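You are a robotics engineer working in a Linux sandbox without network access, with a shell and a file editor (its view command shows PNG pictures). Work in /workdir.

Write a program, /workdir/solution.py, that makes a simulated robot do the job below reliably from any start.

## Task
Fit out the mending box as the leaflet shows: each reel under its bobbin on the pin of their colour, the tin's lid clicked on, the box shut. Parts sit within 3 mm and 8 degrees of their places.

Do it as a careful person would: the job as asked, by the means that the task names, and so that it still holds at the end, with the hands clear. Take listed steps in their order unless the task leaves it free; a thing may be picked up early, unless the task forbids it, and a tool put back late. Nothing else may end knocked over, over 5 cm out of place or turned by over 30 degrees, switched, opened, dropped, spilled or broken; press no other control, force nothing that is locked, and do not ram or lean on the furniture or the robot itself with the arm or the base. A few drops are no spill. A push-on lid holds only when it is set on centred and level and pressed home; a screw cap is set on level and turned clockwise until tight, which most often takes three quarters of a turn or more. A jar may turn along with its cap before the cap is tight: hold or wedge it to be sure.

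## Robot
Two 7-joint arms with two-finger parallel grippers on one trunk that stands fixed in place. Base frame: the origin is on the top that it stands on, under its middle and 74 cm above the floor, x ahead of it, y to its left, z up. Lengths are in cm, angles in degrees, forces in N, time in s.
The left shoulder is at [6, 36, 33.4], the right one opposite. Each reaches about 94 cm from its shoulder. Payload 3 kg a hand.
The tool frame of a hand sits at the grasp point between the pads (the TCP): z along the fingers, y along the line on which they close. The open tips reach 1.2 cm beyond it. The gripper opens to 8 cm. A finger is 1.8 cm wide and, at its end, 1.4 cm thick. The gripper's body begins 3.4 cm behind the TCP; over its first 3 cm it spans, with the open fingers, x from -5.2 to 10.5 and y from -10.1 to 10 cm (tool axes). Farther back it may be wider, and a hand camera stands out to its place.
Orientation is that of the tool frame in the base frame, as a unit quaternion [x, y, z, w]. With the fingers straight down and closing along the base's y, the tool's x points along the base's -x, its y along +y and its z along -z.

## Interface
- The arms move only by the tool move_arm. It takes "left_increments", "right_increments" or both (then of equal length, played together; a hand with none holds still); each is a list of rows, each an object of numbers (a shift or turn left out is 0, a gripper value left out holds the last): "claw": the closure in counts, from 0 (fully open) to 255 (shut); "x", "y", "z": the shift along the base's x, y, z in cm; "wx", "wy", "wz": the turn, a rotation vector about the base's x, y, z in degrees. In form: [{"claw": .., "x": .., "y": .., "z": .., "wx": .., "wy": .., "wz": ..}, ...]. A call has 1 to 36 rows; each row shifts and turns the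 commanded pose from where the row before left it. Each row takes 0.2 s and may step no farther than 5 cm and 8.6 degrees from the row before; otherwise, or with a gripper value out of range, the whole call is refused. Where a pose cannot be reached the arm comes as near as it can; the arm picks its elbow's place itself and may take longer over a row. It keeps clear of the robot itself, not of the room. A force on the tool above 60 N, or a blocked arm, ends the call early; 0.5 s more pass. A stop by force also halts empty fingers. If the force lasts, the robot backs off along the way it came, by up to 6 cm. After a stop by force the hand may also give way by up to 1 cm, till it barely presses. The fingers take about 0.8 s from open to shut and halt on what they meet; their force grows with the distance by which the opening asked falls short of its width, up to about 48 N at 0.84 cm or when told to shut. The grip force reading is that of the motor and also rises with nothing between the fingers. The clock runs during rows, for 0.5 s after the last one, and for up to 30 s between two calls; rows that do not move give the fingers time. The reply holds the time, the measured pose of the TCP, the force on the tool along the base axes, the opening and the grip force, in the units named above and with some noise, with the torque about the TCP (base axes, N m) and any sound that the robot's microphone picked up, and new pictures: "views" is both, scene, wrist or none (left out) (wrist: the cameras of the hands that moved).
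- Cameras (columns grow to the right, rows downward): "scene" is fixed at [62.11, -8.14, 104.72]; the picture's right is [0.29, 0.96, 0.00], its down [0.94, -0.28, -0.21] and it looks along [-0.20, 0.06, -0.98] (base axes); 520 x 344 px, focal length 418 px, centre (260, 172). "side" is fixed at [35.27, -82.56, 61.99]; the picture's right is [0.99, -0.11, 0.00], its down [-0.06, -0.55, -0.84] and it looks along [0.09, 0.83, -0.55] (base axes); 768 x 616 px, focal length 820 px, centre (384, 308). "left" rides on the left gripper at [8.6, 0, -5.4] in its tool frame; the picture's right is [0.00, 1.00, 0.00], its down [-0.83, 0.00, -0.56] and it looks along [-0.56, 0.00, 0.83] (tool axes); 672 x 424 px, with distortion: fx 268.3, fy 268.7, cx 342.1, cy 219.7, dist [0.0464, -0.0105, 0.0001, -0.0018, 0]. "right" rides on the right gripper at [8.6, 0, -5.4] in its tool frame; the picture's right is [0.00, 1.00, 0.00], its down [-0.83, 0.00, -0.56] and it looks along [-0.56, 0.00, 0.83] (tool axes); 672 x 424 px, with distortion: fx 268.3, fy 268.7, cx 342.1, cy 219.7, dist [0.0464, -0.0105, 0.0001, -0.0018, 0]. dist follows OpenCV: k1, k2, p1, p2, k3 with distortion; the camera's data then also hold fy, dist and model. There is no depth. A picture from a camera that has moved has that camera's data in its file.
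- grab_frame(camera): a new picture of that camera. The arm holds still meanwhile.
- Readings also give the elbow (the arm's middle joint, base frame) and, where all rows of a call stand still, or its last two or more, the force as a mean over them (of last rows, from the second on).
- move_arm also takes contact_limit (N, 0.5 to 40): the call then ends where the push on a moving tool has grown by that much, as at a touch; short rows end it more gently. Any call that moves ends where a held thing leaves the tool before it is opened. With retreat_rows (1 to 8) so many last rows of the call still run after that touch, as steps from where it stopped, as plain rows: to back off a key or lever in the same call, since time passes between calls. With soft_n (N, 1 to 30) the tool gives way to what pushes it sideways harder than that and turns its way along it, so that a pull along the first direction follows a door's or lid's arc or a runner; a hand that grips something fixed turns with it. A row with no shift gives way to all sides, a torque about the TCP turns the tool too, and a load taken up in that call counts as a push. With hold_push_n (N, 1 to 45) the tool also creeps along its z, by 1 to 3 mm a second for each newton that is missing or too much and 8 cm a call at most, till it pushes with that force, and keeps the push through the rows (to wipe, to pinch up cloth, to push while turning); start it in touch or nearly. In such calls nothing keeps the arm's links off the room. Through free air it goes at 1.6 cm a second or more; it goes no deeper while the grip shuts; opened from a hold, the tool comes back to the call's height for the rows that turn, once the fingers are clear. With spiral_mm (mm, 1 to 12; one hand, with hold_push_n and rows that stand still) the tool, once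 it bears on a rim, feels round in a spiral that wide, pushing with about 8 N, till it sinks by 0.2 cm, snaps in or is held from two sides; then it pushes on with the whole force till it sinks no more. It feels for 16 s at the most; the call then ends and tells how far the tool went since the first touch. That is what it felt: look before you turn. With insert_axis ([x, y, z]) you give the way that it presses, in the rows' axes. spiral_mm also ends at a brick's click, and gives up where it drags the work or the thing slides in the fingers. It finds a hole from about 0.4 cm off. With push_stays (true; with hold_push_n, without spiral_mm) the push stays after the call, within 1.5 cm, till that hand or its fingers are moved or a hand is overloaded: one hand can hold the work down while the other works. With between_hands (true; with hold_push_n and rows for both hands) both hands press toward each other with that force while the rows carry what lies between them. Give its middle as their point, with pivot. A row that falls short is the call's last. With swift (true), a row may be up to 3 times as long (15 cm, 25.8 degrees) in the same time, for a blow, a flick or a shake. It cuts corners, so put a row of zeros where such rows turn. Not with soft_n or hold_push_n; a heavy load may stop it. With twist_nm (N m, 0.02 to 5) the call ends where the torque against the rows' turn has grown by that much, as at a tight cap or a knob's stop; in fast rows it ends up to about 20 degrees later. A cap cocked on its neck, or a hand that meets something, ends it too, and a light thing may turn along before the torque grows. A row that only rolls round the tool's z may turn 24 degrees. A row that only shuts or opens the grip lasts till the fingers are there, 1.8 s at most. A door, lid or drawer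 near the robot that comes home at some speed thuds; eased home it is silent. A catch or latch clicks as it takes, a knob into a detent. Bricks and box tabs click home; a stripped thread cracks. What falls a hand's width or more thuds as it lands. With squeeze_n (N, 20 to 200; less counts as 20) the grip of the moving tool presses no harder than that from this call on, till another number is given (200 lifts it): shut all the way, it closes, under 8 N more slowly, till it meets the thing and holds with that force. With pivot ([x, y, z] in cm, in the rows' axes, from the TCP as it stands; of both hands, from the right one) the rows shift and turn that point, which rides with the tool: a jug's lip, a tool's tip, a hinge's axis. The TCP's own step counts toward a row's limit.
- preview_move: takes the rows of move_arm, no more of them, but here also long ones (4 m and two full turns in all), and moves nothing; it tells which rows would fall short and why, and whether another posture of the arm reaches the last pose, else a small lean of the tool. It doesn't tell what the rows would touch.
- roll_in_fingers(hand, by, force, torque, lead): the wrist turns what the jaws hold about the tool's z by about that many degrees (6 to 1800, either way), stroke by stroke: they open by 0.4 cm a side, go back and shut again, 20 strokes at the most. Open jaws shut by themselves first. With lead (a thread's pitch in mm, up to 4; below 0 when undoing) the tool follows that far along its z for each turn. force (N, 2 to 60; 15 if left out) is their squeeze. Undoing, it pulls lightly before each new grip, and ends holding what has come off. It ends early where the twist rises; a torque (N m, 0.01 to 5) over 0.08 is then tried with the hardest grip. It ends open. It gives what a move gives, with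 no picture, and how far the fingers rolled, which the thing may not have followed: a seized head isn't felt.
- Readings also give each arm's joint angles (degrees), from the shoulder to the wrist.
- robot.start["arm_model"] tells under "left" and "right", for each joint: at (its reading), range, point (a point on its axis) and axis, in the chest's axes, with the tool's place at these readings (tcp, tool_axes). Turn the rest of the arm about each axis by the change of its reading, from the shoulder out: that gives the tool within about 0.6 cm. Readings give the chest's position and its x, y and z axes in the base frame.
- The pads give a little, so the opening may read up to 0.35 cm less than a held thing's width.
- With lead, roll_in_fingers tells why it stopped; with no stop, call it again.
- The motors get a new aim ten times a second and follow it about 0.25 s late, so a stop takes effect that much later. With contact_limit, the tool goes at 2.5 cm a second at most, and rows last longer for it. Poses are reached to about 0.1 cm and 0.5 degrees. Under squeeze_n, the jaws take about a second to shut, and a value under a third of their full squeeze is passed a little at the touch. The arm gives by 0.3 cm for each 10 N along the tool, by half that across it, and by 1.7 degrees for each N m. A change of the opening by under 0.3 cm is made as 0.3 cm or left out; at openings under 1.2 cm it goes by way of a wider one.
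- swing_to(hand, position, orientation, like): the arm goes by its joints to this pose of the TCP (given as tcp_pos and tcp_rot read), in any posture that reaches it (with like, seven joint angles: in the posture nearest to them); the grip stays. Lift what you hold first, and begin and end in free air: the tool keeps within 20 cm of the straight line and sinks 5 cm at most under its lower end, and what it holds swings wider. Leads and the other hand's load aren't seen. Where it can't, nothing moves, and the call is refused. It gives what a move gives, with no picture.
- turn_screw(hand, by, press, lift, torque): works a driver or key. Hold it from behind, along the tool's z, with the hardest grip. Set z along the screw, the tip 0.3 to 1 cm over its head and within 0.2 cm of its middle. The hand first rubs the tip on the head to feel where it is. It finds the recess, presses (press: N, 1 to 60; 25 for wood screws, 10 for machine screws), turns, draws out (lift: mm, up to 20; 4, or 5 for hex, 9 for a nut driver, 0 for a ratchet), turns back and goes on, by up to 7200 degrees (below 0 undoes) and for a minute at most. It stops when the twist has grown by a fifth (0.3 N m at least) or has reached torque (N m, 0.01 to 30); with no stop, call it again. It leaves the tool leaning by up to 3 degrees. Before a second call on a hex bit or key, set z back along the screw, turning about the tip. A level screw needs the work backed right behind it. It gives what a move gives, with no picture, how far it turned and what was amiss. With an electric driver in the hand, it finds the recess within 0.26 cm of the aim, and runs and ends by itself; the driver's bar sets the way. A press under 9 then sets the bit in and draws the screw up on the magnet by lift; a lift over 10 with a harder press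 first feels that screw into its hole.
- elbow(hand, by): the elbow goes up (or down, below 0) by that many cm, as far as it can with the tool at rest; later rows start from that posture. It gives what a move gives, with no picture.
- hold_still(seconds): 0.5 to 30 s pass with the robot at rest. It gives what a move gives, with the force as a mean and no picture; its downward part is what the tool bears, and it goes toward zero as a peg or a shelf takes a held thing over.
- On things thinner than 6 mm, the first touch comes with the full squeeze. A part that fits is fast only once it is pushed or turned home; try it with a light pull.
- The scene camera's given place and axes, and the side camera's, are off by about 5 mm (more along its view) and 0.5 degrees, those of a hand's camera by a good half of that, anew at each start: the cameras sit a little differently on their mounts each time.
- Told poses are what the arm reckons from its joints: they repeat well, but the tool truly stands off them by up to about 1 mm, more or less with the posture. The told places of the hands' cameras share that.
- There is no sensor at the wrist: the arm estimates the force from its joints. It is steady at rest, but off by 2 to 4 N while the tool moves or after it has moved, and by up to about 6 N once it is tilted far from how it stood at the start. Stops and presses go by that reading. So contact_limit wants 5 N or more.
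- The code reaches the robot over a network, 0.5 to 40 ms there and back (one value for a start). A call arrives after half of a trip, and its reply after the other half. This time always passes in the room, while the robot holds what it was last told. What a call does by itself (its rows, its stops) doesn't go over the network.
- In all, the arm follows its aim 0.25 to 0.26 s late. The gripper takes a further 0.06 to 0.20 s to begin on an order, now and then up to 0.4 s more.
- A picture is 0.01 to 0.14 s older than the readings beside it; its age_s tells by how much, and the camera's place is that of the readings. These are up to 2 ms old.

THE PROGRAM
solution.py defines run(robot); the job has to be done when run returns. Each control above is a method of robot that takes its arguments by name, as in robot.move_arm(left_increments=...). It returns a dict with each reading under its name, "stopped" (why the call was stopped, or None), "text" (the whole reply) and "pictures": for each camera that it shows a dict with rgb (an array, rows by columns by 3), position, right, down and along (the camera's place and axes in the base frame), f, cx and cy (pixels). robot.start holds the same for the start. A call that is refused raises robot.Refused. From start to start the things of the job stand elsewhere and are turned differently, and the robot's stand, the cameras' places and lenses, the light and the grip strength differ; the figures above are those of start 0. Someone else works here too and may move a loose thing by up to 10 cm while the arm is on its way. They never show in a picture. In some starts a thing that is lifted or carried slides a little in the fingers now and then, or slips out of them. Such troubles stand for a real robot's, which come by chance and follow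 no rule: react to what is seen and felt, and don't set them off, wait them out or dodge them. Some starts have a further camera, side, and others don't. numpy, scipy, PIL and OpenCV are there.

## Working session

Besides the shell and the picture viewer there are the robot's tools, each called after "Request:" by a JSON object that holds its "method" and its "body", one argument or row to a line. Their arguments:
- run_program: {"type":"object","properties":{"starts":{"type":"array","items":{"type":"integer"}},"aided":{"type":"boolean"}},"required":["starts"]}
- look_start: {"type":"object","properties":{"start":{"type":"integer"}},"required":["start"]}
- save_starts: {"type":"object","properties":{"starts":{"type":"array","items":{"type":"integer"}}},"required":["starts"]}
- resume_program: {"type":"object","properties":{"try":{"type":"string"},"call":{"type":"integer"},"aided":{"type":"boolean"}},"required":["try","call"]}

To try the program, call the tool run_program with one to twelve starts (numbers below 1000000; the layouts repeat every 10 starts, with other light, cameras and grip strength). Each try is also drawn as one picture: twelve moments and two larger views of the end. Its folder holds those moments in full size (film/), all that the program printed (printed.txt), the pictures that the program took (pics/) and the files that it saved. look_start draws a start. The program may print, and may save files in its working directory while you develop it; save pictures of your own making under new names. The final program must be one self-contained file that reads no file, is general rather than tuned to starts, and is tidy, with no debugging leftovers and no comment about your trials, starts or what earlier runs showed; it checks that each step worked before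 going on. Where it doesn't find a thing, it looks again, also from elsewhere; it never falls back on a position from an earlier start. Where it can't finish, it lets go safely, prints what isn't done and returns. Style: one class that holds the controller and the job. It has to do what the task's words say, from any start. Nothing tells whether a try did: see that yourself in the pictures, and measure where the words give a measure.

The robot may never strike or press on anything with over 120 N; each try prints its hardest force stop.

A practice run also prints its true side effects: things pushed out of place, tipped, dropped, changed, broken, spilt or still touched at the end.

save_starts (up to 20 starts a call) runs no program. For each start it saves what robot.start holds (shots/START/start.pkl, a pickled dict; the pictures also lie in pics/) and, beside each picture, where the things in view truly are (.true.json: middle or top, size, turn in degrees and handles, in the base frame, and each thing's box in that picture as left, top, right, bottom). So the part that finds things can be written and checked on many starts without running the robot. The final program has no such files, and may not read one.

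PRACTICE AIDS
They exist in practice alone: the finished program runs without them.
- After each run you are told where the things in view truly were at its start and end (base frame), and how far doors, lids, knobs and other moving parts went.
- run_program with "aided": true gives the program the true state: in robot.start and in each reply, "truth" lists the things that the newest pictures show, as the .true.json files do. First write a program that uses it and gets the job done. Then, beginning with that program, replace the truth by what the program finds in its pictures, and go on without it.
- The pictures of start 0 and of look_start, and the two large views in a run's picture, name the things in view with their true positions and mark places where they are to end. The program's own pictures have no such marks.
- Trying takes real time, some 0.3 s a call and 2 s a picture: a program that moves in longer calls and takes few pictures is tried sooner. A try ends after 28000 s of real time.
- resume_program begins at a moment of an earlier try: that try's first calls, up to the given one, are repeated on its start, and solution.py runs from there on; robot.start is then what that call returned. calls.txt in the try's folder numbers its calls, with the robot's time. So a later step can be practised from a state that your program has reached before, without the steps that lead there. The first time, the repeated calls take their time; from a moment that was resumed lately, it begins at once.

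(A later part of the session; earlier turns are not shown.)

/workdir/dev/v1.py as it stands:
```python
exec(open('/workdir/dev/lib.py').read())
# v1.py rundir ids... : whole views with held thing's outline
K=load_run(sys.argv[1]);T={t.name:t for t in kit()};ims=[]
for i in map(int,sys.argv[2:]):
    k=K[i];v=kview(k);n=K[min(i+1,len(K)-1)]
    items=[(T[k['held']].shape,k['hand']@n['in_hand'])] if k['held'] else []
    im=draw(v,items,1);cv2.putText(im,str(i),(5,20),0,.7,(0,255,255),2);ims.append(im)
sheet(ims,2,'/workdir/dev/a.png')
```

Request:
{"method": "run_program", "body": {
  "starts": [32,33,34,35,36,37,38,39,40,41,42,43]
}}

```text
start 32: the program ran to its end; ended at 547 s after 366 calls; force stops 0; side effects: none; picture: runs/016_start32/film.png
truly, at the start (base frame, cm): long divider middle [47.0, -6.0, 2.3], turned 38.0 degrees; short divider middle [44.7, -14.8, 2.3], turned 38.0 degrees; short divider middle [59.2, -3.4, 2.3], turned 38.0 degrees; red cotton reel middle [57.9, 27.5, 2.6], turned 38.0 degrees; red wound bobbin middle [57.1, 19.3, 1.4], turned 38.0 degrees; yellow cotton reel middle [48.9, 20.4, 2.6], turned 38.0 degrees; yellow wound bobbin middle [66.1, 26.4, 1.4], turned 38.0 degrees; green cotton reel middle [62.3, 31.1, 2.6], turned 38.0 degrees; green wound bobbin middle [52.7, 15.7, 1.4], turned 38.0 degrees; blue cotton reel middle [53.4, 24.0, 2.6], turned 38.0 degrees; blue wound bobbin middle [61.6, 22.8, 1.4], turned 38.0 degrees; pincushion middle [69.6, 20.2, 2.5], turned 38.0 degrees; round tape measure middle [57.8, 10.9, 1.7], turned 38.0 degrees; thread wax cake middle [74.2, 14.3, 1.7], turned 38.0 degrees; button tin middle [63.7, 15.5, 1.9], turned 38.0 degrees; thimble middle [64.4,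 6.6, 1.9], turned 38.0 degrees
truly, at the end (base frame, cm): long divider middle [38.7, 4.2, 2.8], turned 39.0 degrees; short divider middle [41.8, 6.7, 2.8], turned 129.0 degrees; short divider middle [35.5, 1.7, 2.8], turned 129.0 degrees; red cotton reel middle [28.6, 1.0, 3.1], turned -30.0 degrees; red wound bobbin middle [28.6, 1.0, 5.5], turned -34.0 degrees; yellow cotton reel middle [31.4, 3.3, 3.1], turned 111.0 degrees; yellow wound bobbin middle [31.4, 3.2, 5.5], turned -40.0 degrees; green cotton reel middle [41.2, 11.2, 3.1], turned -50.0 degrees; green wound bobbin middle [41.2, 11.1, 5.5], turned -35.0 degrees; blue cotton reel middle [44.0, 13.4, 3.1], turned 89.0 degrees; blue wound bobbin middle [44.0, 13.4, 5.5], turned -34.0 degrees; pincushion middle [34.8, -3.8, 3.0], turned 90.0 degrees; round tape measure middle [47.4, 6.4, 2.2], turned -80.0 degrees; thread wax cake middle [37.6, 8.3, 2.2], turned -39.0 degrees; button tin middle [41.2, 1.3, 2.4], turned -88.0 degrees; thimble middle [34.9, 6.1, 2.4], turned -9.0 degrees

start 33: the program ran to its end; ended at 531 s after 351 calls; force stops 0; side effects: none; picture: runs/016_start33/film.png
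truly, at the start (base frame, cm): long divider middle [46.4, -4.1, 2.0], turned 42.0 degrees; short divider middle [44.7, -13.0, 2.0], turned 42.0 degrees; short divider middle [58.4, -0.8, 2.0], turned 42.0 degrees; red cotton reel middle [55.4, 30.0, 2.3], turned 42.0 degrees; red wound bobbin middle [55.1, 21.8, 1.1], turned 42.0 degrees; yellow cotton reel middle [46.9, 22.5, 2.3], turned 42.0 degrees; yellow wound bobbin middle [63.7, 29.3, 1.1], turned 42.0 degrees; green cotton reel middle [59.7, 33.8, 2.3], turned 42.0 degrees; green wound bobbin middle [50.9, 18.0, 1.1], turned 42.0 degrees; blue cotton reel middle [51.2, 26.2, 2.3], turned 42.0 degrees; blue wound bobbin middle [59.4, 25.5, 1.1], turned 42.0 degrees; pincushion middle [67.5, 23.4, 2.3], turned 42.0 degrees; round tape measure middle [56.3, 13.4, 1.4], turned 42.0 degrees; thread wax cake middle [72.5, 17.8, 1.4], turned 42.0 degrees; button tin middle [61.9, 18.4, 1.7], turned 42.0 degrees; thimble middle [63.1, 9.5, 1.6], turned 42.0 degrees
truly, at the end (base frame, cm): long divider middle [37.6, 5.9, 2.5], turned 42.0 degrees; short divider middle [40.6, 8.6, 2.5], turned 132.0 degrees; short divider middle [34.7, 3.2, 2.5], turned 132.0 degrees; red cotton reel middle [27.8, 2.1, 2.8], turned -25.0 degrees; red wound bobbin middle [27.7, 2.2, 5.2], turned -25.0 degrees; yellow cotton reel middle [30.4, 4.5, 2.8], turned 105.0 degrees; yellow wound bobbin middle [30.4, 4.5, 5.2], turned -25.0 degrees; green cotton reel middle [39.7, 13.0, 2.8], turned -52.0 degrees; green wound bobbin middle [39.7, 13.0, 5.2], turned -22.0 degrees; blue cotton reel middle [42.3, 15.4, 2.8], turned 88.0 degrees; blue wound bobbin middle [42.3, 15.4, 5.2], turned -30.0 degrees; pincushion middle [34.2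, -2.4, 2.8], turned 10.0 degrees; round tape measure middle [46.3, 8.5, 1.9], turned 115.0 degrees; thread wax cake middle [36.3, 9.9, 1.9], turned -49.0 degrees; button tin middle [40.3, 3.0, 2.2], turned 11.0 degrees; thimble middle [33.8, 7.6, 2.1], turned -11.0 degrees

start 34: the program ran to its end; ended at 643 s after 381 calls; force stops 0; side effects: none; picture: runs/016_start34/film.png
truly, at the start (base frame, cm): long divider middle [51.6, 0.1, 1.6], turned 42.0 degrees; short divider middle [49.9, -8.8, 1.6], turned 42.0 degrees; short divider middle [63.7, 3.5, 1.6], turned 42.0 degrees; red cotton reel middle [60.6, 34.3, 1.9], turned 42.0 degrees; red wound bobbin middle [60.3, 26.0, 0.7], turned 42.0 degrees; yellow cotton reel middle [52.1, 26.7, 1.9], turned 42.0 degrees; yellow wound bobbin middle [68.9, 33.6, 0.7], turned 42.0 degrees; green cotton reel middle [64.9, 38.1, 1.9], turned 42.0 degrees; green wound bobbin middle [56.1, 22.2, 0.7], turned 42.0 degrees; blue cotton reel middle [56.3, 30.5, 1.9], turned 42.0 degrees; blue wound bobbin middle [64.6, 29.8, 0.7], turned 42.0 degrees; pincushion middle [72.7, 27.6, 1.8], turned 42.0 degrees; round tape measure middle [61.5, 17.6, 1.0], turned 42.0 degrees; thread wax cake middle [77.7, 22.0, 1.0], turned 42.0 degrees; button tin middle [67.1, 22.6, 1.2], turned 42.0 degrees; thimble middle [68.3, 13.7, 1.2], turned 42.0 degrees
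truly, at the end (base frame, cm): long divider middle [42.9, 10.2, 2.1], turned 42.0 degrees; short divider middle [39.9, 7.6, 2.1], turned 132.0 degrees; short divider middle [45.9, 12.9, 2.1], turned 132.0 degrees; red cotton reel middle [33.0, 6.5, 2.4], turned -26.0 degrees; red wound bobbin middle [33.0, 6.5, 4.8], turned -30.0 degrees; yellow cotton reel middle [35.7, 8.9, 2.4], turned 95.0 degrees; yellow wound bobbin middle [35.7, 8.9, 4.8], turned -11.0 degrees; green cotton reel middle [45.1, 17.3, 2.4], turned -51.0 degrees; green wound bobbin middle [45.1, 17.3, 4.8], turned -31.0 degrees; blue cotton reel middle [47.8, 19.7, 2.4], turned 90.0 degrees; blue wound bobbin middle [47.8, 19.7, 4.8], turned -41.0 degrees; pincushion middle [39.4, 1.9, 2.3], turned 179.0 degrees; round tape measure middle [51.5, 12.7, 1.5], turned 104.0 degrees; thread wax cake middle [41.6, 14.2, 1.5], turned -41.0 degrees; button tin middle [45.5, 7.4, 1.7], turned 10.0 degrees; thimble middle [39.0, 11.9, 1.7], turned -10.0 degrees
second short divider: the fingers met something on their way down

start 35: the program ran to its end; ended at 543 s after 366 calls; force stops 0; side effects: none; picture: runs/016_start35/film.png
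truly, at the start (base frame, cm): long divider middle [51.1, -3.2, 1.5], turned 42.0 degrees; short divider middle [49.5, -12.1, 1.5], turned 42.0 degrees; short divider middle [63.1, 0.4, 1.5], turned 42.0 degrees; red cotton reel middle [59.6, 31.1, 1.8], turned 42.0 degrees; red wound bobbin middle [59.5, 22.8, 0.6], turned 42.0 degrees; yellow cotton reel middle [51.2, 23.4, 1.8], turned 42.0 degrees; yellow wound bobbin middle [67.9, 30.5, 0.6], turned 42.0 degrees; green cotton reel middle [63.8, 34.9, 1.8], turned 42.0 degrees; green wound bobbin middle [55.3, 19.0, 0.6], turned 42.0 degrees; blue cotton reel middle [55.4, 27.2, 1.8], turned 42.0 degrees; blue wound bobbin middle [63.7, 26.7, 0.6], turned 42.0 degrees; pincushion middle [71.8, 24.6, 1.8], turned 42.0 degrees; round tape measure middle [60.7, 14.5, 0.9], turned 42.0 degrees; thread wax cake middle [76.8, 19.1, 0.9], turned 42.0 degrees; button tin middle [66.2, 19.5, 1.2], turned 42.0 degrees; thimble middle [67.6, 10.6, 1.1], turned 42.0 degrees
truly, at the end (base frame, cm): long divider middle [42.3, 6.3, 2.0], turned 43.0 degrees; short divider middle [45.2, 9.1, 2.0], turned 133.0 degrees; short divider middle [39.4, 3.7, 2.0], turned 133.0 degrees; red cotton reel middle [32.5, 2.5, 2.3], turned -25.0 degrees; red wound bobbin middle [32.4, 2.4, 4.7], turned -29.0 degrees; yellow cotton reel middle [35.0, 4.9, 2.3], turned 105.0 degrees; yellow wound bobbin middle [35.0, 4.9, 4.7], turned -15.0 degrees; green cotton reel middle [44.2, 13.5, 2.3], turned -45.0 degrees; green wound bobbin middle [44.3, 13.5, 4.7], turned -15.0 degrees; blue cotton reel middle [46.9, 16.0, 2.3], turned 95.0 degrees; blue wound bobbin middle [46.9, 16.0, 4.7], turned -30.0 degrees; pincushion middle [39.0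, -1.9, 2.3], turned 96.0 degrees; round tape measure middle [50.8, 9.1, 1.4], turned -75.0 degrees; thread wax cake middle [40.9, 10.3, 1.4], turned -34.0 degrees; button tin middle [45.0, 3.6, 1.7], turned 95.0 degrees; thimble middle [38.4, 8.0, 1.6], turned -9.0 degrees

start 36: the program ran to its end; ended at 693 s after 458 calls; force stops 0; side effects: none; picture: runs/016_start36/film.png
truly, at the start (base frame, cm): long divider middle [51.0, -2.9, 1.8], turned 42.0 degrees; short divider middle [49.3, -11.8, 1.8], turned 42.0 degrees; short divider middle [63.0, 0.5, 1.8], turned 42.0 degrees; red cotton reel middle [59.8, 31.3, 2.1], turned 42.0 degrees; red wound bobbin middle [59.6, 23.0, 0.9], turned 42.0 degrees; yellow cotton reel middle [51.4, 23.7, 2.1], turned 42.0 degrees; yellow wound bobbin middle [68.1, 30.6, 0.9], turned 42.0 degrees; green cotton reel middle [64.1, 35.1, 2.1], turned 42.0 degrees; green wound bobbin middle [55.4, 19.2, 0.9], turned 42.0 degrees; blue cotton reel middle [55.6, 27.5, 2.1], turned 42.0 degrees; blue wound bobbin middle [63.9, 26.8, 0.9], turned 42.0 degrees; pincushion middle [71.9, 24.7, 2.1], turned 42.0 degrees; round tape measure middle [60.8, 14.7, 1.2], turned 42.0 degrees; thread wax cake middle [77.0, 19.1, 1.2], turned 42.0 degrees; button tin middle [66.4, 19.7, 1.5], turned 42.0 degrees; thimble middle [67.7, 10.8, 1.4], turned 42.0 degrees
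truly, at the end (base frame, cm): long divider middle [41.4, 5.9, 2.3], turned 43.0 degrees; short divider middle [44.4, 8.7, 2.3], turned 133.0 degrees; short divider middle [38.5, 3.3, 2.3], turned 133.0 degrees; red cotton reel middle [31.6, 2.1, 2.6], turned -40.0 degrees; red wound bobbin middle [31.6, 2.1, 5.0], turned -26.0 degrees; yellow cotton reel middle [34.2, 4.6, 2.6], turned 101.0 degrees; yellow wound bobbin middle [34.2, 4.6, 5.0], turned -15.0 degrees; green cotton reel middle [43.5, 13.1, 2.6], turned -49.0 degrees; green wound bobbin middle [43.5, 13.1, 5.0], turned -35.0 degrees; blue cotton reel middle [46.1, 15.5, 2.6], turned 180.0 degrees; blue wound bobbin middle [46.1, 15.5, 5.0], turned -29.0 degrees; pincushion middle [38.1, -2.3, 2.6], turned -170.0 degrees; round tape measure middle [50.0, 8.6, 1.7], turned 104.0 degrees; thread wax cake middle [40.0, 10.0, 1.7], turned -39.0 degrees; button tin middle [44.0, 3.2, 2.0], turned 10.0 degrees; thimble middle [37.5, 7.7, 1.9], turned -9.0 degrees
blue reel: it did not go into its place

start 37: the program ran to its end; ended at 632 s after 411 calls; force stops 0; side effects: none; picture: runs/016_start37/film.png
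truly, at the start (base frame, cm): long divider middle [45.3, -6.4, 2.0], turned 40.0 degrees; short divider middle [43.3, -15.2, 2.0], turned 40.0 degrees; short divider middle [57.5, -3.5, 2.0], turned 40.0 degrees; red cotton reel middle [55.5, 27.4, 2.3], turned 40.0 degrees; red wound bobbin middle [55.0, 19.1, 1.1], turned 40.0 degrees; yellow cotton reel middle [46.7, 20.1, 2.3], turned 40.0 degrees; yellow wound bobbin middle [63.7, 26.4, 1.1], turned 40.0 degrees; green cotton reel middle [59.9, 31.0, 2.3], turned 40.0 degrees; green wound bobbin middle [50.6, 15.5, 1.1], turned 40.0 degrees; blue cotton reel middle [51.1, 23.8, 2.3], turned 40.0 degrees; blue wound bobbin middle [59.3, 22.8, 1.1], turned 40.0 degrees; pincushion middle [67.3, 20.3, 2.3], turned 40.0 degrees; round tape measure middle [55.8, 10.8, 1.4], turned 40.0 degrees; thread wax cake middle [72.1, 14.6, 1.4], turned 40.0 degrees; button tin middle [61.6, 15.5, 1.7], turned 40.0 degrees; thimble middle [62.5, 6.6, 1.6], turned 40.0 degrees
truly, at the end (base frame, cm): long divider middle [37.2, 3.8, 2.5], turned 40.0 degrees; short divider middle [40.3, 6.4, 2.5], turned 130.0 degrees; short divider middle [34.2, 1.3, 2.5], turned 130.0 degrees; red cotton reel middle [27.2, 0.4, 2.8], turned -30.0 degrees; red wound bobbin middle [27.2, 0.5, 5.2], turned -29.0 degrees; yellow cotton reel middle [30.0, 2.7, 2.8], turned 100.0 degrees; yellow wound bobbin middle [29.9, 2.8, 5.2], turned -15.0 degrees; green cotton reel middle [39.6, 10.9, 2.8], turned -50.0 degrees; green wound bobbin middle [39.5, 10.9, 5.2], turned -30.0 degrees; blue cotton reel middle [42.4, 13.2, 2.8], turned 2.0 degrees; blue wound bobbin middle [42.4, 13.2, 5.2], turned 178.0 degrees; pincushion middle [33.6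, -4.3, 2.8], turned 90.0 degrees; round tape measure middle [45.9, 6.1, 1.9], turned 20.0 degrees; thread wax cake middle [36.1, 7.9, 1.9], turned -40.0 degrees; button tin middle [39.7, 1.0, 2.2], turned 20.0 degrees; thimble middle [33.4, 5.7, 2.1], turned -9.0 degrees
blue reel: it slipped out of the fingers
blue bobbin: it slipped out of the fingers

start 38: the program ran to its end; ended at 636 s after 379 calls; force stops 0; side effects: none; picture: runs/016_start38/film.png
truly, at the start (base frame, cm): long divider middle [52.4, -1.8, 2.1], turned 43.0 degrees; short divider middle [50.9, -10.7, 2.1], turned 43.0 degrees; short divider middle [64.3, 1.9, 2.1], turned 43.0 degrees; red cotton reel middle [60.3, 32.6, 2.4], turned 43.0 degrees; red wound bobbin middle [60.3, 24.3, 1.2], turned 43.0 degrees; yellow cotton reel middle [52.0, 24.8, 2.4], turned 43.0 degrees; yellow wound bobbin middle [68.5, 32.2, 1.2], turned 43.0 degrees; green cotton reel middle [64.4, 36.5, 2.4], turned 43.0 degrees; green wound bobbin middle [56.1, 20.4, 1.2], turned 43.0 degrees; blue cotton reel middle [56.1, 28.7, 2.4], turned 43.0 degrees; blue wound bobbin middle [64.4, 28.2, 1.2], turned 43.0 degrees; pincushion middle [72.6, 26.3, 2.3], turned 43.0 degrees; round tape measure middle [61.7, 16.0, 1.5], turned 43.0 degrees; thread wax cake middle [77.7, 20.9, 1.5], turned 43.0 degrees; button tin middle [67.1, 21.2, 1.7], turned 43.0 degrees; thimble middle [68.7, 12.3, 1.7], turned 43.0 degrees
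truly, at the end (base frame, cm): long divider middle [52.4, -1.8, 2.1], turned 43.0 degrees; short divider middle [39.9, 4.3, 2.6], turned 43.0 degrees; short divider middle [64.3, 1.9, 2.1], turned 43.0 degrees; red cotton reel middle [60.3, 32.6, 2.4], turned 43.0 degrees; red wound bobbin middle [60.3, 24.3, 1.2], turned 43.0 degrees; yellow cotton reel middle [52.0, 24.7, 2.4], turned 43.0 degrees; yellow wound bobbin middle [68.6, 32.2, 1.2], turned 43.0 degrees; green cotton reel middle [64.4, 36.5, 2.4], turned 43.0 degrees; green wound bobbin middle [56.2, 20.4, 1.2], turned 43.0 degrees; blue cotton reel middle [56.2, 28.7, 2.4], turned 43.0 degrees; blue wound bobbin middle [64.4, 28.2, 1.2], turned 43.0 degrees; pincushion middle [72.6, 26.3, 2.3], turned 43.0 degrees; round tape measure middle [61.7, 16.0, 1.5], turned 43.0 degrees; thread wax cake middle [77.7, 20.9, 1.5], turned 43.0 degrees; button tin middle [67.1, 21.2, 1.7], turned 43.0 degrees; thimble middle [68.7, 12.3, 1.7], turned 43.0 degrees
first short divider: it did not go into its guides
first short divider: it did not go into its guides
first short divider: it did not go into its guides
first short divider: it did not go into its guides
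first short divider: it did not go into its guides
first short divider: it did not go into its guides
Stopped, as the first short divider could not be fitted. Not done: first short divider, second short divider, red reel, yellow reel, green reel, blue reel, red bobbin, yellow bobbin, green bobbin, blue bobbin, thimble, wax cake, pincushion, button tin, tape measure, tin's lid, box's lid

start 39: the program ran to its end; ended at 551 s after 367 calls; force stops 0; side effects: none; picture: runs/016_start39/film.png
truly, at the start (base frame, cm): long divider middle [49.3, -5.3, 1.5], turned 41.0 degrees; short divider middle [47.4, -14.2, 1.5], turned 41.0 degrees; short divider middle [61.4, -2.2, 1.5], turned 41.0 degrees; red cotton reel middle [59.0, 28.6, 1.8], turned 41.0 degrees; red wound bobbin middle [58.6, 20.4, 0.6], turned 41.0 degrees; yellow cotton reel middle [50.3, 21.2, 1.8], turned 41.0 degrees; yellow wound bobbin middle [67.2, 27.8, 0.6], turned 41.0 degrees; green cotton reel middle [63.3, 32.3, 1.8], turned 41.0 degrees; green wound bobbin middle [54.2, 16.7, 0.6], turned 41.0 degrees; blue cotton reel middle [54.7, 24.9, 1.8], turned 41.0 degrees; blue wound bobbin middle [62.9, 24.1, 0.6], turned 41.0 degrees; pincushion middle [70.9, 21.7, 1.7], turned 41.0 degrees; round tape measure middle [59.5, 12.0, 0.9], turned 41.0 degrees; thread wax cake middle [75.8, 16.0, 0.9], turned 41.0 degrees; button tin middle [65.2, 16.9, 1.1], turned 41.0 degrees; thimble middle [66.3, 7.9, 1.1], turned 41.0 degrees
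truly, at the end (base frame, cm): long divider middle [40.9, 4.7, 2.0], turned 40.0 degrees; short divider middle [43.9, 7.4, 2.0], turned 131.0 degrees; short divider middle [37.9, 2.2, 2.0], turned 131.0 degrees; red cotton reel middle [30.9, 1.3, 2.3], turned -31.0 degrees; red wound bobbin middle [30.9, 1.2, 4.7], turned -29.0 degrees; yellow cotton reel middle [33.6, 3.6, 2.3], turned 100.0 degrees; yellow wound bobbin middle [33.6, 3.5, 4.7], turned -35.0 degrees; green cotton reel middle [43.2, 11.8, 2.3], turned -50.0 degrees; green wound bobbin middle [43.3, 11.8, 4.7], turned -20.0 degrees; blue cotton reel middle [46.0, 14.1, 2.3], turned 89.0 degrees; blue wound bobbin middle [45.9, 14.1, 4.7], turned -24.0 degrees; pincushion middle [37.2, -3.5, 2.2], turned -170.0 degrees; round tape measure middle [49.6, 7.1, 1.4], turned 20.0 degrees; thread wax cake middle [39.7, 8.7, 1.4], turned -40.0 degrees; button tin middle [43.4, 1.9, 1.6], turned 10.0 degrees; thimble middle [37.0, 6.6, 1.6], turned -9.0 degrees

start 40: the program ran to its end; ended at 527 s after 351 calls; force stops 0; side effects: none; picture: runs/016_start40/film.png
truly, at the start (base frame, cm): long divider middle [43.1, -8.1, 2.4], turned 39.0 degrees; short divider middle [41.0, -16.9, 2.4], turned 39.0 degrees; short divider middle [55.3, -5.3, 2.4], turned 39.0 degrees; red cotton reel middle [53.7, 25.6, 2.7], turned 39.0 degrees; red wound bobbin middle [53.0, 17.4, 1.5], turned 39.0 degrees; yellow cotton reel middle [44.8, 18.4, 2.7], turned 39.0 degrees; yellow wound bobbin middle [61.9, 24.5, 1.5], turned 39.0 degrees; green cotton reel middle [58.1, 29.2, 2.7], turned 39.0 degrees; green wound bobbin middle [48.6, 13.8, 1.5], turned 39.0 degrees; blue cotton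 reel middle [49.3, 22.0, 2.7], turned 39.0 degrees; blue wound bobbin middle [57.5, 20.9, 1.5], turned 39.0 degrees; pincushion middle [65.4, 18.4, 2.6], turned 39.0 degrees; round tape measure middle [53.8, 9.0, 1.8], turned 39.0 degrees; thread wax cake middle [70.2, 12.6, 1.8], turned 39.0 degrees; button tin middle [59.6, 13.7, 2.0], turned 39.0 degrees; thimble middle [60.5, 4.7, 2.0], turned 39.0 degrees
truly, at the end (base frame, cm): long divider middle [35.0, 2.2, 2.9], turned 39.0 degrees; short divider middle [38.1, 4.8, 2.9], turned 129.0 degrees; short divider middle [31.9, -0.3, 2.9], turned 129.0 degrees; red cotton reel middle [24.9, -1.1, 3.2], turned -31.0 degrees; red wound bobbin middle [24.9, -1.1, 5.6], turned -25.0 degrees; yellow cotton reel middle [27.8, 1.2, 3.2], turned 100.0 degrees; yellow wound bobbin middle [27.7, 1.2, 5.6], turned -25.0 degrees; green cotton reel middle [37.5, 9.2, 3.2], turned -50.0 degrees; green wound bobbin middle [37.5, 9.2, 5.6], turned 19.0 degrees; blue cotton reel middle [40.2, 11.5, 3.2], turned 90.0 degrees; blue wound bobbin middle [40.3, 11.4, 5.6], turned -35.0 degrees; pincushion middle [31.2, -5.9, 3.1], turned 90.0 degrees; round tape measure middle [43.8, 4.3, 2.3], turned -81.0 degrees; thread wax cake middle [33.9, 6.2, 2.3], turned -40.0 degrees; button tin middle [37.4, -0.8, 2.5], turned 20.0 degrees; thimble middle [31.2, 4.1, 2.5], turned -10.0 degrees

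start 41: the program ran to its end; ended at 526 s after 358 calls; force stops 0; side effects: none; picture: runs/016_start41/film.png
truly, at the start (base frame, cm): long divider middle [44.9, -5.7, 2.1], turned 40.0 degrees; short divider middle [42.9, -14.6, 2.1], turned 40.0 degrees; short divider middle [57.1, -2.8, 2.1], turned 40.0 degrees; red cotton reel middle [55.0, 28.1, 2.4], turned 40.0 degrees; red wound bobbin middle [54.5, 19.8, 1.2], turned 40.0 degrees; yellow cotton reel middle [46.3, 20.8, 2.4], turned 40.0 degrees; yellow wound bobbin middle [63.3, 27.1, 1.2], turned 40.0 degrees; green cotton reel middle [59.4, 31.7, 2.4], turned 40.0 degrees; green wound bobbin middle [50.1, 16.2, 1.2], turned 40.0 degrees; blue cotton reel middle [50.7, 24.4, 2.4], turned 40.0 degrees; blue wound bobbin middle [58.9, 23.5, 1.2], turned 40.0 degrees; pincushion middle [66.9, 21.0, 2.3], turned 40.0 degrees; round tape measure middle [55.4, 11.4, 1.5], turned 40.0 degrees; thread wax cake middle [71.7, 15.3, 1.5], turned 40.0 degrees; button tin middle [61.1, 16.2, 1.7], turned 40.0 degrees; thimble middle [62.1, 7.3, 1.7], turned 40.0 degrees
truly, at the end (base frame, cm): long divider middle [36.8, 4.7, 2.6], turned 40.0 degrees; short divider middle [39.9, 7.3, 2.6], turned 130.0 degrees; short divider middle [33.7, 2.2, 2.6], turned 130.0 degrees; red cotton reel middle [26.7, 1.4, 2.9], turned -31.0 degrees; red wound bobbin middle [26.8, 1.3, 5.3], turned -30.0 degrees; yellow cotton reel middle [29.5, 3.7, 2.9], turned 100.0 degrees; yellow wound bobbin middle [29.5, 3.6, 5.3], turned -30.0 degrees; green cotton reel middle [39.2, 11.7, 2.9], turned -50.0 degrees; green wound bobbin middle [39.2, 11.7, 5.3], turned 14.0 degrees; blue cotton reel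 middle [41.9, 14.0, 2.9], turned 90.0 degrees; blue wound bobbin middle [41.9, 14.0, 5.3], turned -29.0 degrees; pincushion middle [33.1, -3.5, 2.8], turned 90.0 degrees; round tape measure middle [45.5, 6.9, 2.0], turned 20.0 degrees; thread wax cake middle [35.7, 8.8, 2.0], turned -40.0 degrees; button tin middle [39.4, 1.8, 2.2], turned 10.0 degrees; thimble middle [33.0, 6.6, 2.2], turned -9.0 degrees

start 42: the program ran to its end; ended at 535 s after 353 calls; force stops 0; side effects: none; picture: runs/016_start42/film.png
truly, at the start (base frame, cm): long divider middle [47.0, -6.0, 2.3], turned 38.0 degrees; short divider middle [44.7, -14.8, 2.3], turned 38.0 degrees; short divider middle [59.2, -3.4, 2.3], turned 38.0 degrees; red cotton reel middle [57.9, 27.5, 2.6], turned 38.0 degrees; red wound bobbin middle [57.1, 19.3, 1.4], turned 38.0 degrees; yellow cotton reel middle [48.9, 20.4, 2.6], turned 38.0 degrees; yellow wound bobbin middle [66.1, 26.4, 1.4], turned 38.0 degrees; green cotton reel middle [62.3, 31.1, 2.6], turned 38.0 degrees; green wound bobbin middle [52.7, 15.7, 1.4], turned 38.0 degrees; blue cotton reel middle [53.4, 24.0, 2.6], turned 38.0 degrees; blue wound bobbin middle [61.6, 22.8, 1.4], turned 38.0 degrees; pincushion middle [69.6, 20.2, 2.5], turned 38.0 degrees; round tape measure middle [57.8, 10.9, 1.7], turned 38.0 degrees; thread wax cake middle [74.2, 14.3, 1.7], turned 38.0 degrees; button tin middle [63.7, 15.5, 1.9], turned 38.0 degrees; thimble middle [64.4, 6.6, 1.9], turned 38.0 degrees
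truly, at the end (base frame, cm): long divider middle [38.8, 4.2, 2.8], turned 38.0 degrees; short divider middle [42.0, 6.7, 2.8], turned 128.0 degrees; short divider middle [35.7, 1.7, 2.8], turned 128.0 degrees; red cotton reel middle [28.7, 1.0, 3.1], turned -31.0 degrees; red wound bobbin middle [28.7, 1.1, 5.5], turned -35.0 degrees; yellow cotton reel middle [31.6, 3.3, 3.1], turned 99.0 degrees; yellow wound bobbin middle [31.5, 3.3, 5.5], turned -40.0 degrees; green cotton reel middle [41.4, 11.1, 3.1], turned -48.0 degrees; green wound bobbin middle [41.4, 11.1, 5.5], turned -16.0 degrees; blue cotton reel middle [44.2, 13.4, 3.1], turned 89.0 degrees; blue wound bobbin middle [44.2, 13.4, 5.5], turned -31.0 degrees; pincushion middle [34.9, -3.8, 3.0], turned 90.0 degrees; round tape measure middle [47.6, 6.2, 2.2], turned -81.0 degrees; thread wax cake middle [37.8, 8.2, 2.2], turned -50.0 degrees; button tin middle [41.3, 1.3, 2.4], turned 90.0 degrees; thimble middle [35.0, 6.1, 2.4], turned -10.0 degrees

start 43: the program ran to its end; ended at 444 s after 162 calls; force stops 1, the hardest at 60 N; side effects: none; picture: runs/016_start43/film.png
truly, at the start (base frame, cm): long divider middle [46.4, -4.1, 2.0], turned 42.0 degrees; short divider middle [44.7, -13.0, 2.0], turned 42.0 degrees; short divider middle [58.4, -0.8, 2.0], turned 42.0 degrees; red cotton reel middle [55.4, 30.0, 2.3], turned 42.0 degrees; red wound bobbin middle [55.1, 21.8, 1.1], turned 42.0 degrees; yellow cotton reel middle [46.9, 22.5, 2.3], turned 42.0 degrees; yellow wound bobbin middle [63.7, 29.3, 1.1], turned 42.0 degrees; green cotton reel middle [59.7, 33.8, 2.3], turned 42.0 degrees; green wound bobbin middle [50.9, 18.0, 1.1], turned 42.0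 degrees; blue cotton reel middle [51.2, 26.2, 2.3], turned 42.0 degrees; blue wound bobbin middle [59.4, 25.5, 1.1], turned 42.0 degrees; pincushion middle [67.5, 23.4, 2.3], turned 42.0 degrees; round tape measure middle [56.3, 13.4, 1.4], turned 42.0 degrees; thread wax cake middle [72.5, 17.8, 1.4], turned 42.0 degrees; button tin middle [61.9, 18.4, 1.7], turned 42.0 degrees; thimble middle [63.1, 9.5, 1.6], turned 42.0 degrees
truly, at the end (base frame, cm): long divider middle [37.9, 5.7, 2.5], turned 42.0 degrees; short divider middle [44.7, -13.0, 2.0], turned 42.0 degrees; short divider middle [58.4, -0.8, 2.0], turned 42.0 degrees; red cotton reel middle [55.4, 30.0, 2.3], turned 42.0 degrees; red wound bobbin middle [55.1, 21.8, 1.1], turned 42.0 degrees; yellow cotton reel middle [46.9, 22.5, 2.3], turned 42.0 degrees; yellow wound bobbin middle [63.7, 29.3, 1.1], turned 42.0 degrees; green cotton reel middle [59.7, 33.8, 2.3], turned 42.0 degrees; green wound bobbin middle [50.9, 18.0, 1.1], turned 42.0 degrees; blue cotton reel middle [51.2, 26.2, 2.3], turned 42.0 degrees; blue wound bobbin middle [59.4, 25.5, 1.1], turned 42.0 degrees; pincushion middle [67.5, 23.4, 2.3], turned 42.0 degrees; round tape measure middle [56.3, 13.4, 1.4], turned 42.0 degrees; thread wax cake middle [72.5, 17.8, 1.4], turned 42.0 degrees; button tin middle [61.9, 18.4, 1.7], turned 42.0 degrees; thimble middle [63.1, 9.5, 1.6], turned 42.0 degrees
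long divider: the fingers met something on their way down
first short divider: the fingers met something on their way down
first short divider: the arm was stopped: stopped in row 1 (left hand): the force on the tool passed its limit at 60 N (the readings are from after the stop); the commanded pose is now the measured one
first short divider: the fingers met something on their way down
first short divider: the fingers met something on their way down
first short divider: the fingers met something on their way down
first short divider: the fingers met something on their way down
Stopped, as the first short divider could not be fitted. Not done: first short divider, second short divider, red reel, yellow reel, green reel, blue reel, red bobbin, yellow bobbin, green bobbin, blue bobbin, thimble, wax cake, pincushion, button tin, tape measure, tin's lid, box's lid
```

```bash
cd /workdir; echo "### 38"; head -62 runs/016_start38/log.txt | cut -c1-200 | grep -v settle; echo "### 43"; head -90 runs/016_start43/log.txt | cut -c1-230 | grep -v " spot "
```

```text
### 38
[v-1]   right [-0.1  0.   0. ] [ 0.27 -0.31 -0.02] [-6.2, -25.4, -10.2, 143.2, -4.6, 61.8, 16.7] 8.01 [1.4, 1.1, -1.6] None
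[v-1] box e0.53 c1.00 [42.64  8.21  1.01] yaw 43.3 axis [0. 0.]
[v0] box e0.63 c1.00 [43.52  7.45  0.63] yaw 43.5 axis [0. 0.]
[v1] box e0.64 c0.98 [43.58  7.68  0.64] yaw 43.5 axis [0. 0.]
[v2] box e0.66 c1.00 [43.47  7.44  0.65] yaw 43.5 axis [0. 0.]
[v3] box e0.60 c0.96 [43.26  7.55  0.69] yaw 43.4 axis [0. 0.]
[v4] box e0.66 c1.00 [43.32  7.76  0.65] yaw 43.5 axis [0. 0.]
[v4] calibration 5 [0.22 0.39 0.52] 0.04 0.52
[v4] mount [-0.102, 0.035, 0.516, 0.013, 0.097, 0.138] wobble [0.026, 0.035, 0.03, 0.018, 0.04, 0.037] [43.43  7.61  1.15] 43.62 [56, 56, 56, 56, 56]
[v8]   spot box's lid e0.76 c0.98 [-27.02  -4.94   0.03] yaw 90.0 axis [0. 0.] [0.08, 0.07]
[v8]   spot long divider e0.42 c0.75 [ -2.74 -18.48   0.01] yaw -0.1 axis [0. 0.] [0.31, 0.31]
[v8]   spot first short divider e0.62 c0.91 [ 11.18 -18.52   0.  ] yaw -0.1 axis [0. 0.] [0.24]
[v8]   spot second short divider e0.46 c0.52 [ -3.74 -12.96   0.02] yaw -0.1 axis [0. 0.] []
[v8]   spot second short divider e0.46 c0.52 [ -3.74 -12.96   0.02] yaw -0.1 axis [0. 0.] []
[v8]   spot tin's lid e0.71 c0.97 [ 27.47 -14.05   0.02] yaw -0.0 axis [0. 0.] []
[v8]   spot tape measure e0.73 c0.97 [18.97 -6.51  0.02] yaw -0.0 axis [0. 0.] []
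[v8]   spot pincushion e0.59 c0.93 [33.96 -6.57  0.02] yaw -0.0 axis [0. 0.] []
[v8]   spot button tin e0.55 c1.00 [26.46 -6.54 -0.  ] yaw -0.0 axis [0. 0.] []
[v8]   spot red reel e0.71 c1.00 [29.33  6.48  0.  ] yaw -0.0 axis [0. 0.] []
[v8]   spot yellow reel e0.68 c1.00 [17.94  6.48  0.02] yaw -0.0 axis [0. 0.] []
[v8]   spot green reel e0.72 c0.99 [35.05  6.46  0.01] yaw -0.0 axis [0. 0.] []
[v8]   spot blue reel e0.74 c1.00 [23.61  6.47  0.  ] yaw -0.0 axis [0. 0.] []
[v8]   spot wax cake e0.74 c1.00 [ 33.96 -14.06   0.01] yaw -0.0 axis [0. 0.] []
[v8]   spot thimble e0.49 c1.00 [ 21.46 -14.02  -0.  ] yaw -0.0 axis [0. 0.] [0.04]
[v8]   spot red bobbin e0.59 c1.00 [23.7   0.46 -0.  ] yaw -0.0 axis [0. 0.] [0.0, 0.0]
[v8]   spot yellow bobbin e0.75 c0.94 [35.07  0.45  0.  ] yaw -0.0 axis [0. 0.] []
[v8]   spot green bobbin e0.59 c0.97 [17.97  0.48 -0.01] yaw -0.0 axis [0. 0.] []
[v8]   spot blue bobbin e0.66 c0.96 [29.37  0.47 -0.  ] yaw -0.0 axis [0. 0.] []
[v8] == long divider 36.80
[v8]   grasp worth 4.70 drawback 0.00 open 1.80 tilt 0.00 in hand 0.00 [0.  0.  2.6]
[v9]   locate e0.39 c0.68 [-0.72 -0.02  0.01] yaw 0.1 axis [0. 0.] still 0.38
[v10]   low 70 e0.71 c0.83 [ 0.06 -0.01  0.03] yaw 0.1 axis [0. 0.]
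[v10]   gripped 0.31 66.10 [-0.08  0.   -2.65]
[v11]   in hand e0.55 c0.51 [-0.08  0.   -2.65] yaw 180.0 axis [0. 0.]
[v11]   place yaw -179.95 4.69
[v12]   in hand e0.24 c0.51 [-0.08  0.   -2.65] yaw 180.0 axis [0. 0.]
[v12]   track box 804 e0.62 c0.88 [-0.02  0.03 -0.01] yaw -0.0 axis [0. 0.]
[v13]   track box 716 e0.66 c0.79 [ 0.03 -0.03  0.  ] yaw 0.0 axis [0. 0.]
[v13]   level [-0.13  0.01  2.87] [-0.04 -0.03 -0.02]
[v13]   NOTE 86.20 {'stopped in row 13 (left hand)': 'the force on the tool changed by as much'} [0.2, 0.1, -0.7]
[v13]   inserted [ 0.04 -0.    0.02] [0.2, 0.1, -0.7] 0.31
[v14]   track box 771 e0.67 c0.76 [-0.03  0.02  0.02] yaw -0.0 axis [0. 0.]
[v14]   result 96 e0.66 c1.00 [-0.01 -0.03  0.02] yaw -0.0 axis [ 0.6 -0. ]
[v14] == first short divider 88.90
[v14]   grasp worth 4.67 drawback 0.00 open 1.80 tilt 0.00 in hand 0.00 [ 1.7 -0.   2.6]
[v15]   locate e0.77 c0.94 [-0.01  0.01  0.01] yaw 0.0 axis [0. 0.] still 0.75
[v16]   low 78 e0.80 c0.85 [ 0.   -0.01 -0.01] yaw 0.0 axis [0. 0.]
[v16]   gripped 0.31 66.30 [ 1.65  0.   -2.66]
[v17]   in hand e0.71 c0.71 [ 1.65  0.   -2.66] yaw -179.9 axis [0.2 0. ]
[v17]   place yaw -90.06 3.53
[v18]   in hand e0.62 c0.69 [ 1.65  0.   -2.66] yaw -179.9 axis [0.2 0. ]
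[v18]   track box 805 e0.66 c0.67 [ 0.02 -0.02 -0.01] yaw 0.0 axis [0. 0.]
[v19]   track box 648 e0.68 c0.65 [-0.01  0.07 -0.  ] yaw -0.2 axis [0. 0.]
[v19]   level [-0.07 -0.05  2.79] [0.01 0.09 0.24]
[v19]   NOTE 112.40 {'stopped in row 8 (left hand)': 'the force on the tool changed by as much'} [-0.4, 0.9, -1.5]
[v19]   inserted [-0.   -0.    1.46] [-0.4, 0.9, -1.5] 0.31
### 43
[v-1]   right [ 0.02 -0.04 -0.02] [0.03 0.11 0.34] [-3.3, -25.3, -12.8, 142.8, -6.1, 62.1, 17.7] 8.00 [0.3, 0.9, 2.3] None
[v-1] box e0.53 c0.97 [37.14  4.76  1.  ] yaw 42.4 axis [0. 0.]
[v0] box e0.63 c0.90 [38.27  5.11  0.59] yaw 41.8 axis [0. 0.]
[v1] box e0.64 c0.86 [38.4   5.97  0.6 ] yaw 41.7 axis [0. 0.]
[v2] box e0.68 c0.84 [38.18  4.99  0.63] yaw 41.8 axis [0. 0.]
[v3] box e0.60 c0.73 [37.16  5.18  0.59] yaw 41.7 axis [0. 0.]
[v4] box e0.68 c0.83 [37.18  6.15  0.63] yaw 41.8 axis [0. 0.]
[v4] calibration 5 [0.24 0.41 0.55] 0.06 0.76
[v4] mount [-0.76, 0.005, 0.424, 0.081, -0.099, 0.03] wobble [0.024, 0.028, 0.022, 0.021, 0.011, 0.06] [37.75  5.62  1.05] 41.76 [56, 56, 56, 56, 56]
[v8] == long divider 40.30
[v8]   grasp worth -8.06 drawback 2.13 open 1.80 tilt 0.00 in hand 0.00 [ 7.1 -0.   2.6]
[v9]   locate e0.35 c1.00 [ 0.37 -0.    0.02] yaw 0.4 axis [0. 0.] still 0.39
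[v9]   NOTE 76.00 {'stopped in row 16 (left hand)': 'the force on the tool changed by as much'} [-0.9, 0.0, 1.6]
[v9] TROUBLE the fingers met something on their way down
[v9] == long divider 76.00
[v13]   track box 4094 e0.63 c0.85 [ 0.01  0.   -0.  ] yaw -0.0 axis [0. 0.]
[v17]   there? first short divider 380 e0.38 c1.00 [ 0.09 -0.02  0.07] yaw 0.5 axis [0. 0.]
[v17]   there? second short divider 430 e0.24 c1.00 [ 0.15 -0.02  0.02] yaw 0.1 axis [0. 0.]
[v17]   seek long divider 0.51 e0.57 c0.89 [ -0.11 -12.97   0.1 ] yaw 179.9 axis [-0.1  0.7] tilt 0.69
[v17]   grasp worth 4.70 drawback 0.00 open 1.80 tilt 0.69 in hand 0.00 [0.  0.  2.6]
[v18]   locate e0.70 c0.62 [-0.05  0.03 -0.02] yaw 0.2 axis [0. 0.] still 0.40
[v19]   low 139 e0.88 c0.71 [ 0.   -0.02  0.01] yaw -0.2 axis [-0.4  0.3]
[v19]     settle [-0.04 -0.1  -0.12] [0.29 0.43 0.36]
[v19]     settle [0.06 0.07 0.03] [ 0.15 -0.32 -0.13]
[v19]   gripped 0.31 54.60 [-0.08  0.   -2.63]
[v20]   in hand e0.68 c0.71 [-0.08 -0.   -2.63] yaw 0.2 axis [0.3 0. ]
[v20]   place yaw 179.84 4.70
[v21]   in hand e0.60 c0.71 [-0.08 -0.   -2.63] yaw 0.1 axis [0.3 0. ]
[v21]   track box 846 e0.62 c0.71 [-0.03  0.02 -0.01] yaw -0.0 axis [0. 0.]
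[v21]     settle [-0.01  0.07 -0.06] [-0.08 -0.07 -0.08]
[v21]     settle [-0.02 -0.08  0.04] [-0.08 -0.07 -0.18]
[v21]     settle [0.01 0.05 0.03] [-0.07 -0.07  0.43]
[v22]   track box 744 e0.64 c0.71 [ 0.21 -0.03  0.02] yaw -0.0 axis [0. 0.]
[v22]   level [-0.06  0.01  2.79] [-0.03 -0.14 -0.01]
[v22]     settle [-0.02  0.01  0.04] [-0.03 -0.14 -0.01]
[v22]   NOTE 156.90 {'stopped in row 13 (left hand)': 'the force on the tool changed by as much'} [-1.2, -0.4, -0.8]
[v22]   inserted [0.06 0.04 0.04] [-1.2, -0.4, -0.8] 0.31
[v23]   track box 814 e0.66 c0.71 [-0.04  0.01 -0.03] yaw 0.0 axis [0. 0.]
[v23]   result 100 e0.86 c1.00 [ 0.01 -0.02  0.05] yaw -0.0 axis [-0.7 -0. ]
[v23] == first short divider 159.30
[v23]   grasp worth 4.68 drawback 0.00 open 1.80 tilt 0.00 in hand 0.00 [ 1.7 -0.   2.6]
[v24]   locate e0.46 c1.00 [ 0.2 -0.7  0. ] yaw 4.4 axis [0. 0.] still 0.18
[v24]   NOTE 168.00 {'stopped in row 15 (left hand)': 'the force on the tool changed by as much'} [-1.3, -0.4, 1.2]
[v24] TROUBLE the fingers met something on their way down
[v24] == first short divider 168.00
[v24]   NOTE 168.50 {'stopped in row 1 (left hand)': 'the force on the tool passed its limit a'} [-0.9, -0.4, 1.4]
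[v24] TROUBLE the arm was stopped: stopped in row 1 (left hand): the force on the tool passed its limit at 60 N (the readings are from after the stop); the commanded pose is now the measured one
[v24] == first short divider 168.50
[v28]   track box 4020 e0.62 c0.90 [-0.   -0.    0.03] yaw -0.0 axis [0. 0.]
[v32]   there? second short divider 440 e0.23 c1.00 [ 0.24 -0.04  0.04] yaw -0.0 axis [0. 0.]
[v32]   seek first short divider 0.45 e0.45 c1.00 [-18.88   0.43   0.21] yaw 89.9 axis [-0.2 -0. ] tilt 0.18
[v32]   grasp worth 3.69 drawback 0.97 open 1.80 tilt 0.18 in hand 0.00 [ 3.18 -0.    2.6 ]
[v33]   locate e0.58 c1.00 [-0.02  0.    0.  ] yaw 0.1 axis [-0. -0.] still 0.57
[v33]   NOTE 230.50 {'stopped in row 17 (left hand)': 'the force on the tool changed by as much'} [-5.1, 6.0, 15.5]
[v33] TROUBLE the fingers met something on their way down
[v33] == first short divider 230.50
[v37]   track box 4007 e0.61 c0.91 [0.01 0.   0.01] yaw 0.1 axis [0. 0.]
[v41]   track box 4014 e0.61 c0.92 [ 0.02  0.01 -0.  ] yaw -0.1 axis [0. 0.]
[v41]   there? long divider 721 e0.63 c0.78 [-0.01 -0.04  0.04] yaw -0.0 axis [0. 0.]
[v45]   there? second short divider 438 e0.22 c1.00 [-0.01 -0.01  0.06] yaw -0.1 axis [0. 0.]
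[v45]   seek first short divider 0.46 e0.46 c1.00 [-18.88   0.46   0.19] yaw 90.0 axis [-0.2  0.1] tilt 0.26
[v45]   grasp worth 3.60 drawback 1.07 open 1.80 tilt 15.24 in hand 15.00 [1.7  0.16 2.58]
[v46]   locate e0.39 c1.00 [0.17 0.01 0.  ] yaw -0.1 axis [ 0. -0.] still 0.34
[v46]   NOTE 310.40 {'stopped in row 11 (left hand)': 'the force on the tool changed by as much'} [-0.9, 0.1, -0.6]
[v46] TROUBLE the fingers met something on their way down
[v46] == first short divider 310.40
[v50]   track box 4016 e0.62 c0.92 [-0.02  0.   -0.01] yaw 0.1 axis [0. 0.]
[v54]   there? second short divider 440 e0.23 c1.00 [0.07 0.01 0.02] yaw -0.2 axis [0. 0.]
[v54]   seek first short divider 0.46 e0.47 c0.99 [-18.9    0.49   0.21] yaw 90.0 axis [-0.1  0. ] tilt 0.10
[v54]   grasp worth 3.54 drawback 1.13 open 1.80 tilt 0.10 in hand 0.00 [-0.3  0.   2.6]
[v55]   locate e0.28 c1.00 [ 0.07 -0.02 -0.  ] yaw 0.1 axis [-0.  0.] still 0.28
```

```bash
cd /workdir; grep -H "spot.*divider\|spot box" runs/016_start*/log.txt | cut -c9-150 | grep -v "lid e0.[5-9]"; python3 dev/v1.py runs/016_start43 6 7 8 24
```

```text
_start32/log.txt:[v8]   spot long divider e0.55 c1.00 [ -0.05 -13.01   0.02] yaw -0.0 axis [0. 0.] [0.35, 0.34]
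_start32/log.txt:[v8]   spot first short divider e0.63 c1.00 [ 11.16 -18.52   0.02] yaw 0.0 axis [0. 0.] [0.58, 0.58]
_start32/log.txt:[v8]   spot second short divider e0.59 c0.99 [ -7.26 -18.52   0.01] yaw -0.1 axis [0. 0.] [0.1]
_start33/log.txt:[v8]   spot long divider e0.52 c1.00 [ -0.04 -12.98   0.01] yaw -0.3 axis [0. 0.] [0.26, 0.24]
_start33/log.txt:[v8]   spot first short divider e0.59 c1.00 [ 11.15 -18.55  -0.  ] yaw -0.1 axis [0. 0.] [0.54, 0.54]
_start33/log.txt:[v8]   spot second short divider e0.54 c0.99 [ -7.22 -18.44  -0.  ] yaw -0.5 axis [0. 0.] []
_start34/log.txt:[v8]   spot long divider e0.49 c0.97 [ -0.05 -13.03   0.01] yaw -0.3 axis [0. 0.] [0.28, 0.27]
_start34/log.txt:[v8]   spot first short divider e0.53 c0.99 [ -7.26 -18.47  -0.01] yaw -0.4 axis [0. 0.] [0.3, 0.16]
_start34/log.txt:[v8]   spot second short divider e0.27 c1.00 [ -9.29 -19.67   0.  ] yaw -0.7 axis [0. 0.] [0.21, 0.07]
_start34/log.txt:[v8]   spot second short divider e0.27 c1.00 [ -9.29 -19.67   0.  ] yaw -0.7 axis [0. 0.] [0.21]
_start35/log.txt:[v8]   spot long divider e0.55 c1.00 [ -0.04 -12.99   0.02] yaw -0.1 axis [0. 0.] [0.31, 0.3]
_start35/log.txt:[v8]   spot first short divider e0.65 c1.00 [ 11.14 -18.52   0.01] yaw 0.0 axis [0. 0.] [0.6, 0.58]
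_start35/log.txt:[v8]   spot second short divider e0.60 c0.99 [ -7.21 -18.48   0.04] yaw -0.4 axis [0. 0.] [0.0]
_start36/log.txt:[v8]   spot long divider e0.62 c1.00 [  0.01 -12.99   0.02] yaw 0.0 axis [0. 0.] [0.36, 0.35]
_start36/log.txt:[v8]   spot first short divider e0.66 c1.00 [ 11.2  -18.5    0.01] yaw -0.1 axis [0. 0.] [0.64, 0.64]
_start36/log.txt:[v8]   spot second short divider e0.65 c0.99 [ -7.21 -18.5    0.02] yaw 0.1 axis [0. 0.] [0.31]
_start37/log.txt:[v8]   spot long divider e0.50 c1.00 [ -0.05 -13.03  -0.  ] yaw -0.2 axis [0. 0.] [0.32, 0.32]
_start37/log.txt:[v8]   spot first short divider e0.60 c1.00 [ 11.16 -18.59  -0.  ] yaw -0.4 axis [0. 0.] [0.53, 0.53]
_start37/log.txt:[v8]   spot second short divider e0.54 c0.99 [ -7.25 -18.51  -0.01] yaw -0.4 axis [0. 0.] []
_start38/log.txt:[v8]   spot long divider e0.42 c0.75 [ -2.74 -18.48   0.01] yaw -0.1 axis [0. 0.] [0.31, 0.31]
_start38/log.txt:[v8]   spot first short divider e0.62 c0.91 [ 11.18 -18.52   0.  ] yaw -0.1 axis [0. 0.] [0.24]
_start38/log.txt:[v8]   spot second short divider e0.46 c0.52 [ -3.74 -12.96   0.02] yaw -0.1 axis [0. 0.] []
_start38/log.txt:[v8]   spot second short divider e0.46 c0.52 [ -3.74 -12.96   0.02] yaw -0.1 axis [0. 0.] []
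_start39/log.txt:[v8]   spot long divider e0.67 c1.00 [  0.01 -12.98   0.03] yaw 0.0 axis [0. 0.] [0.41, 0.35]
_start39/log.txt:[v8]   spot first short divider e0.67 c1.00 [ 11.19 -18.49   0.03] yaw 0.0 axis [0. 0.] [0.63, 0.63]
_start39/log.txt:[v8]   spot second short divider e0.63 c0.99 [ -7.21 -18.5    0.03] yaw 0.1 axis [0. 0.] []
_start40/log.txt:[v8]   spot long divider e0.51 c0.88 [ -0.06 -13.01   0.01] yaw -0.4 axis [0. 0.] [0.24, 0.21]
_start40/log.txt:[v8]   spot first short divider e0.59 c1.00 [ 11.11 -18.61   0.02] yaw -0.0 axis [0. 0.] [0.5, 0.5]
_start40/log.txt:[v8]   spot second short divider e0.52 c0.95 [ -7.21 -18.47  -0.01] yaw -0.4 axis [0. 0.] [0.22]
_start41/log.txt:[v8]   spot long divider e0.56 c1.00 [ -0.02 -12.99   0.  ] yaw -0.3 axis [0. 0.] [0.37, 0.36]
_start41/log.txt:[v8]   spot first short divider e0.64 c1.00 [ 11.18 -18.54  -0.  ] yaw -0.2 axis [0. 0.] [0.57, 0.57]
_start41/log.txt:[v8]   spot second short divider e0.57 c0.99 [ -7.22 -18.47  -0.01] yaw -0.3 axis [0. 0.] []
_start42/log.txt:[v8]   spot long divider e0.54 c1.00 [ -0.07 -12.98   0.  ] yaw -0.2 axis [0. 0.] [0.33, 0.26]
_start42/log.txt:[v8]   spot first short divider e0.60 c1.00 [ 11.14 -18.51  -0.02] yaw -0.2 axis [0. 0.] [0.54, 0.54]
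_start42/log.txt:[v8]   spot second short divider e0.55 c0.98 [ -7.28 -18.47  -0.01] yaw -0.2 axis [0. 0.] [0.14, 0.1]
_start43/log.txt:[v8]   spot box's lid e0.49 c0.32 [-27.    -5.05  -0.05] yaw 89.4 axis [0. 0.] []
_start43/log.txt:[v8]   spot box's lid e0.49 c0.32 [-27.    -5.05  -0.05] yaw 89.4 axis [0. 0.] []
_start43/log.txt:[v8]   spot long divider e0.38 c1.00 [-18.99  -5.92   0.01] yaw 89.9 axis [0. 0.] [0.32, 0.18]
_start43/log.txt:[v8]   spot first short divider e0.54 c1.00 [-19.44   0.34  -0.01] yaw 85.5 axis [0. 0.] [0.46, 0.39]
_start43/log.txt:[v8]   spot second short divider e0.31 c1.00 [-20.21  -9.99  -0.  ] yaw 85.3 axis [0. 0.] [0.2, 0.18]
```

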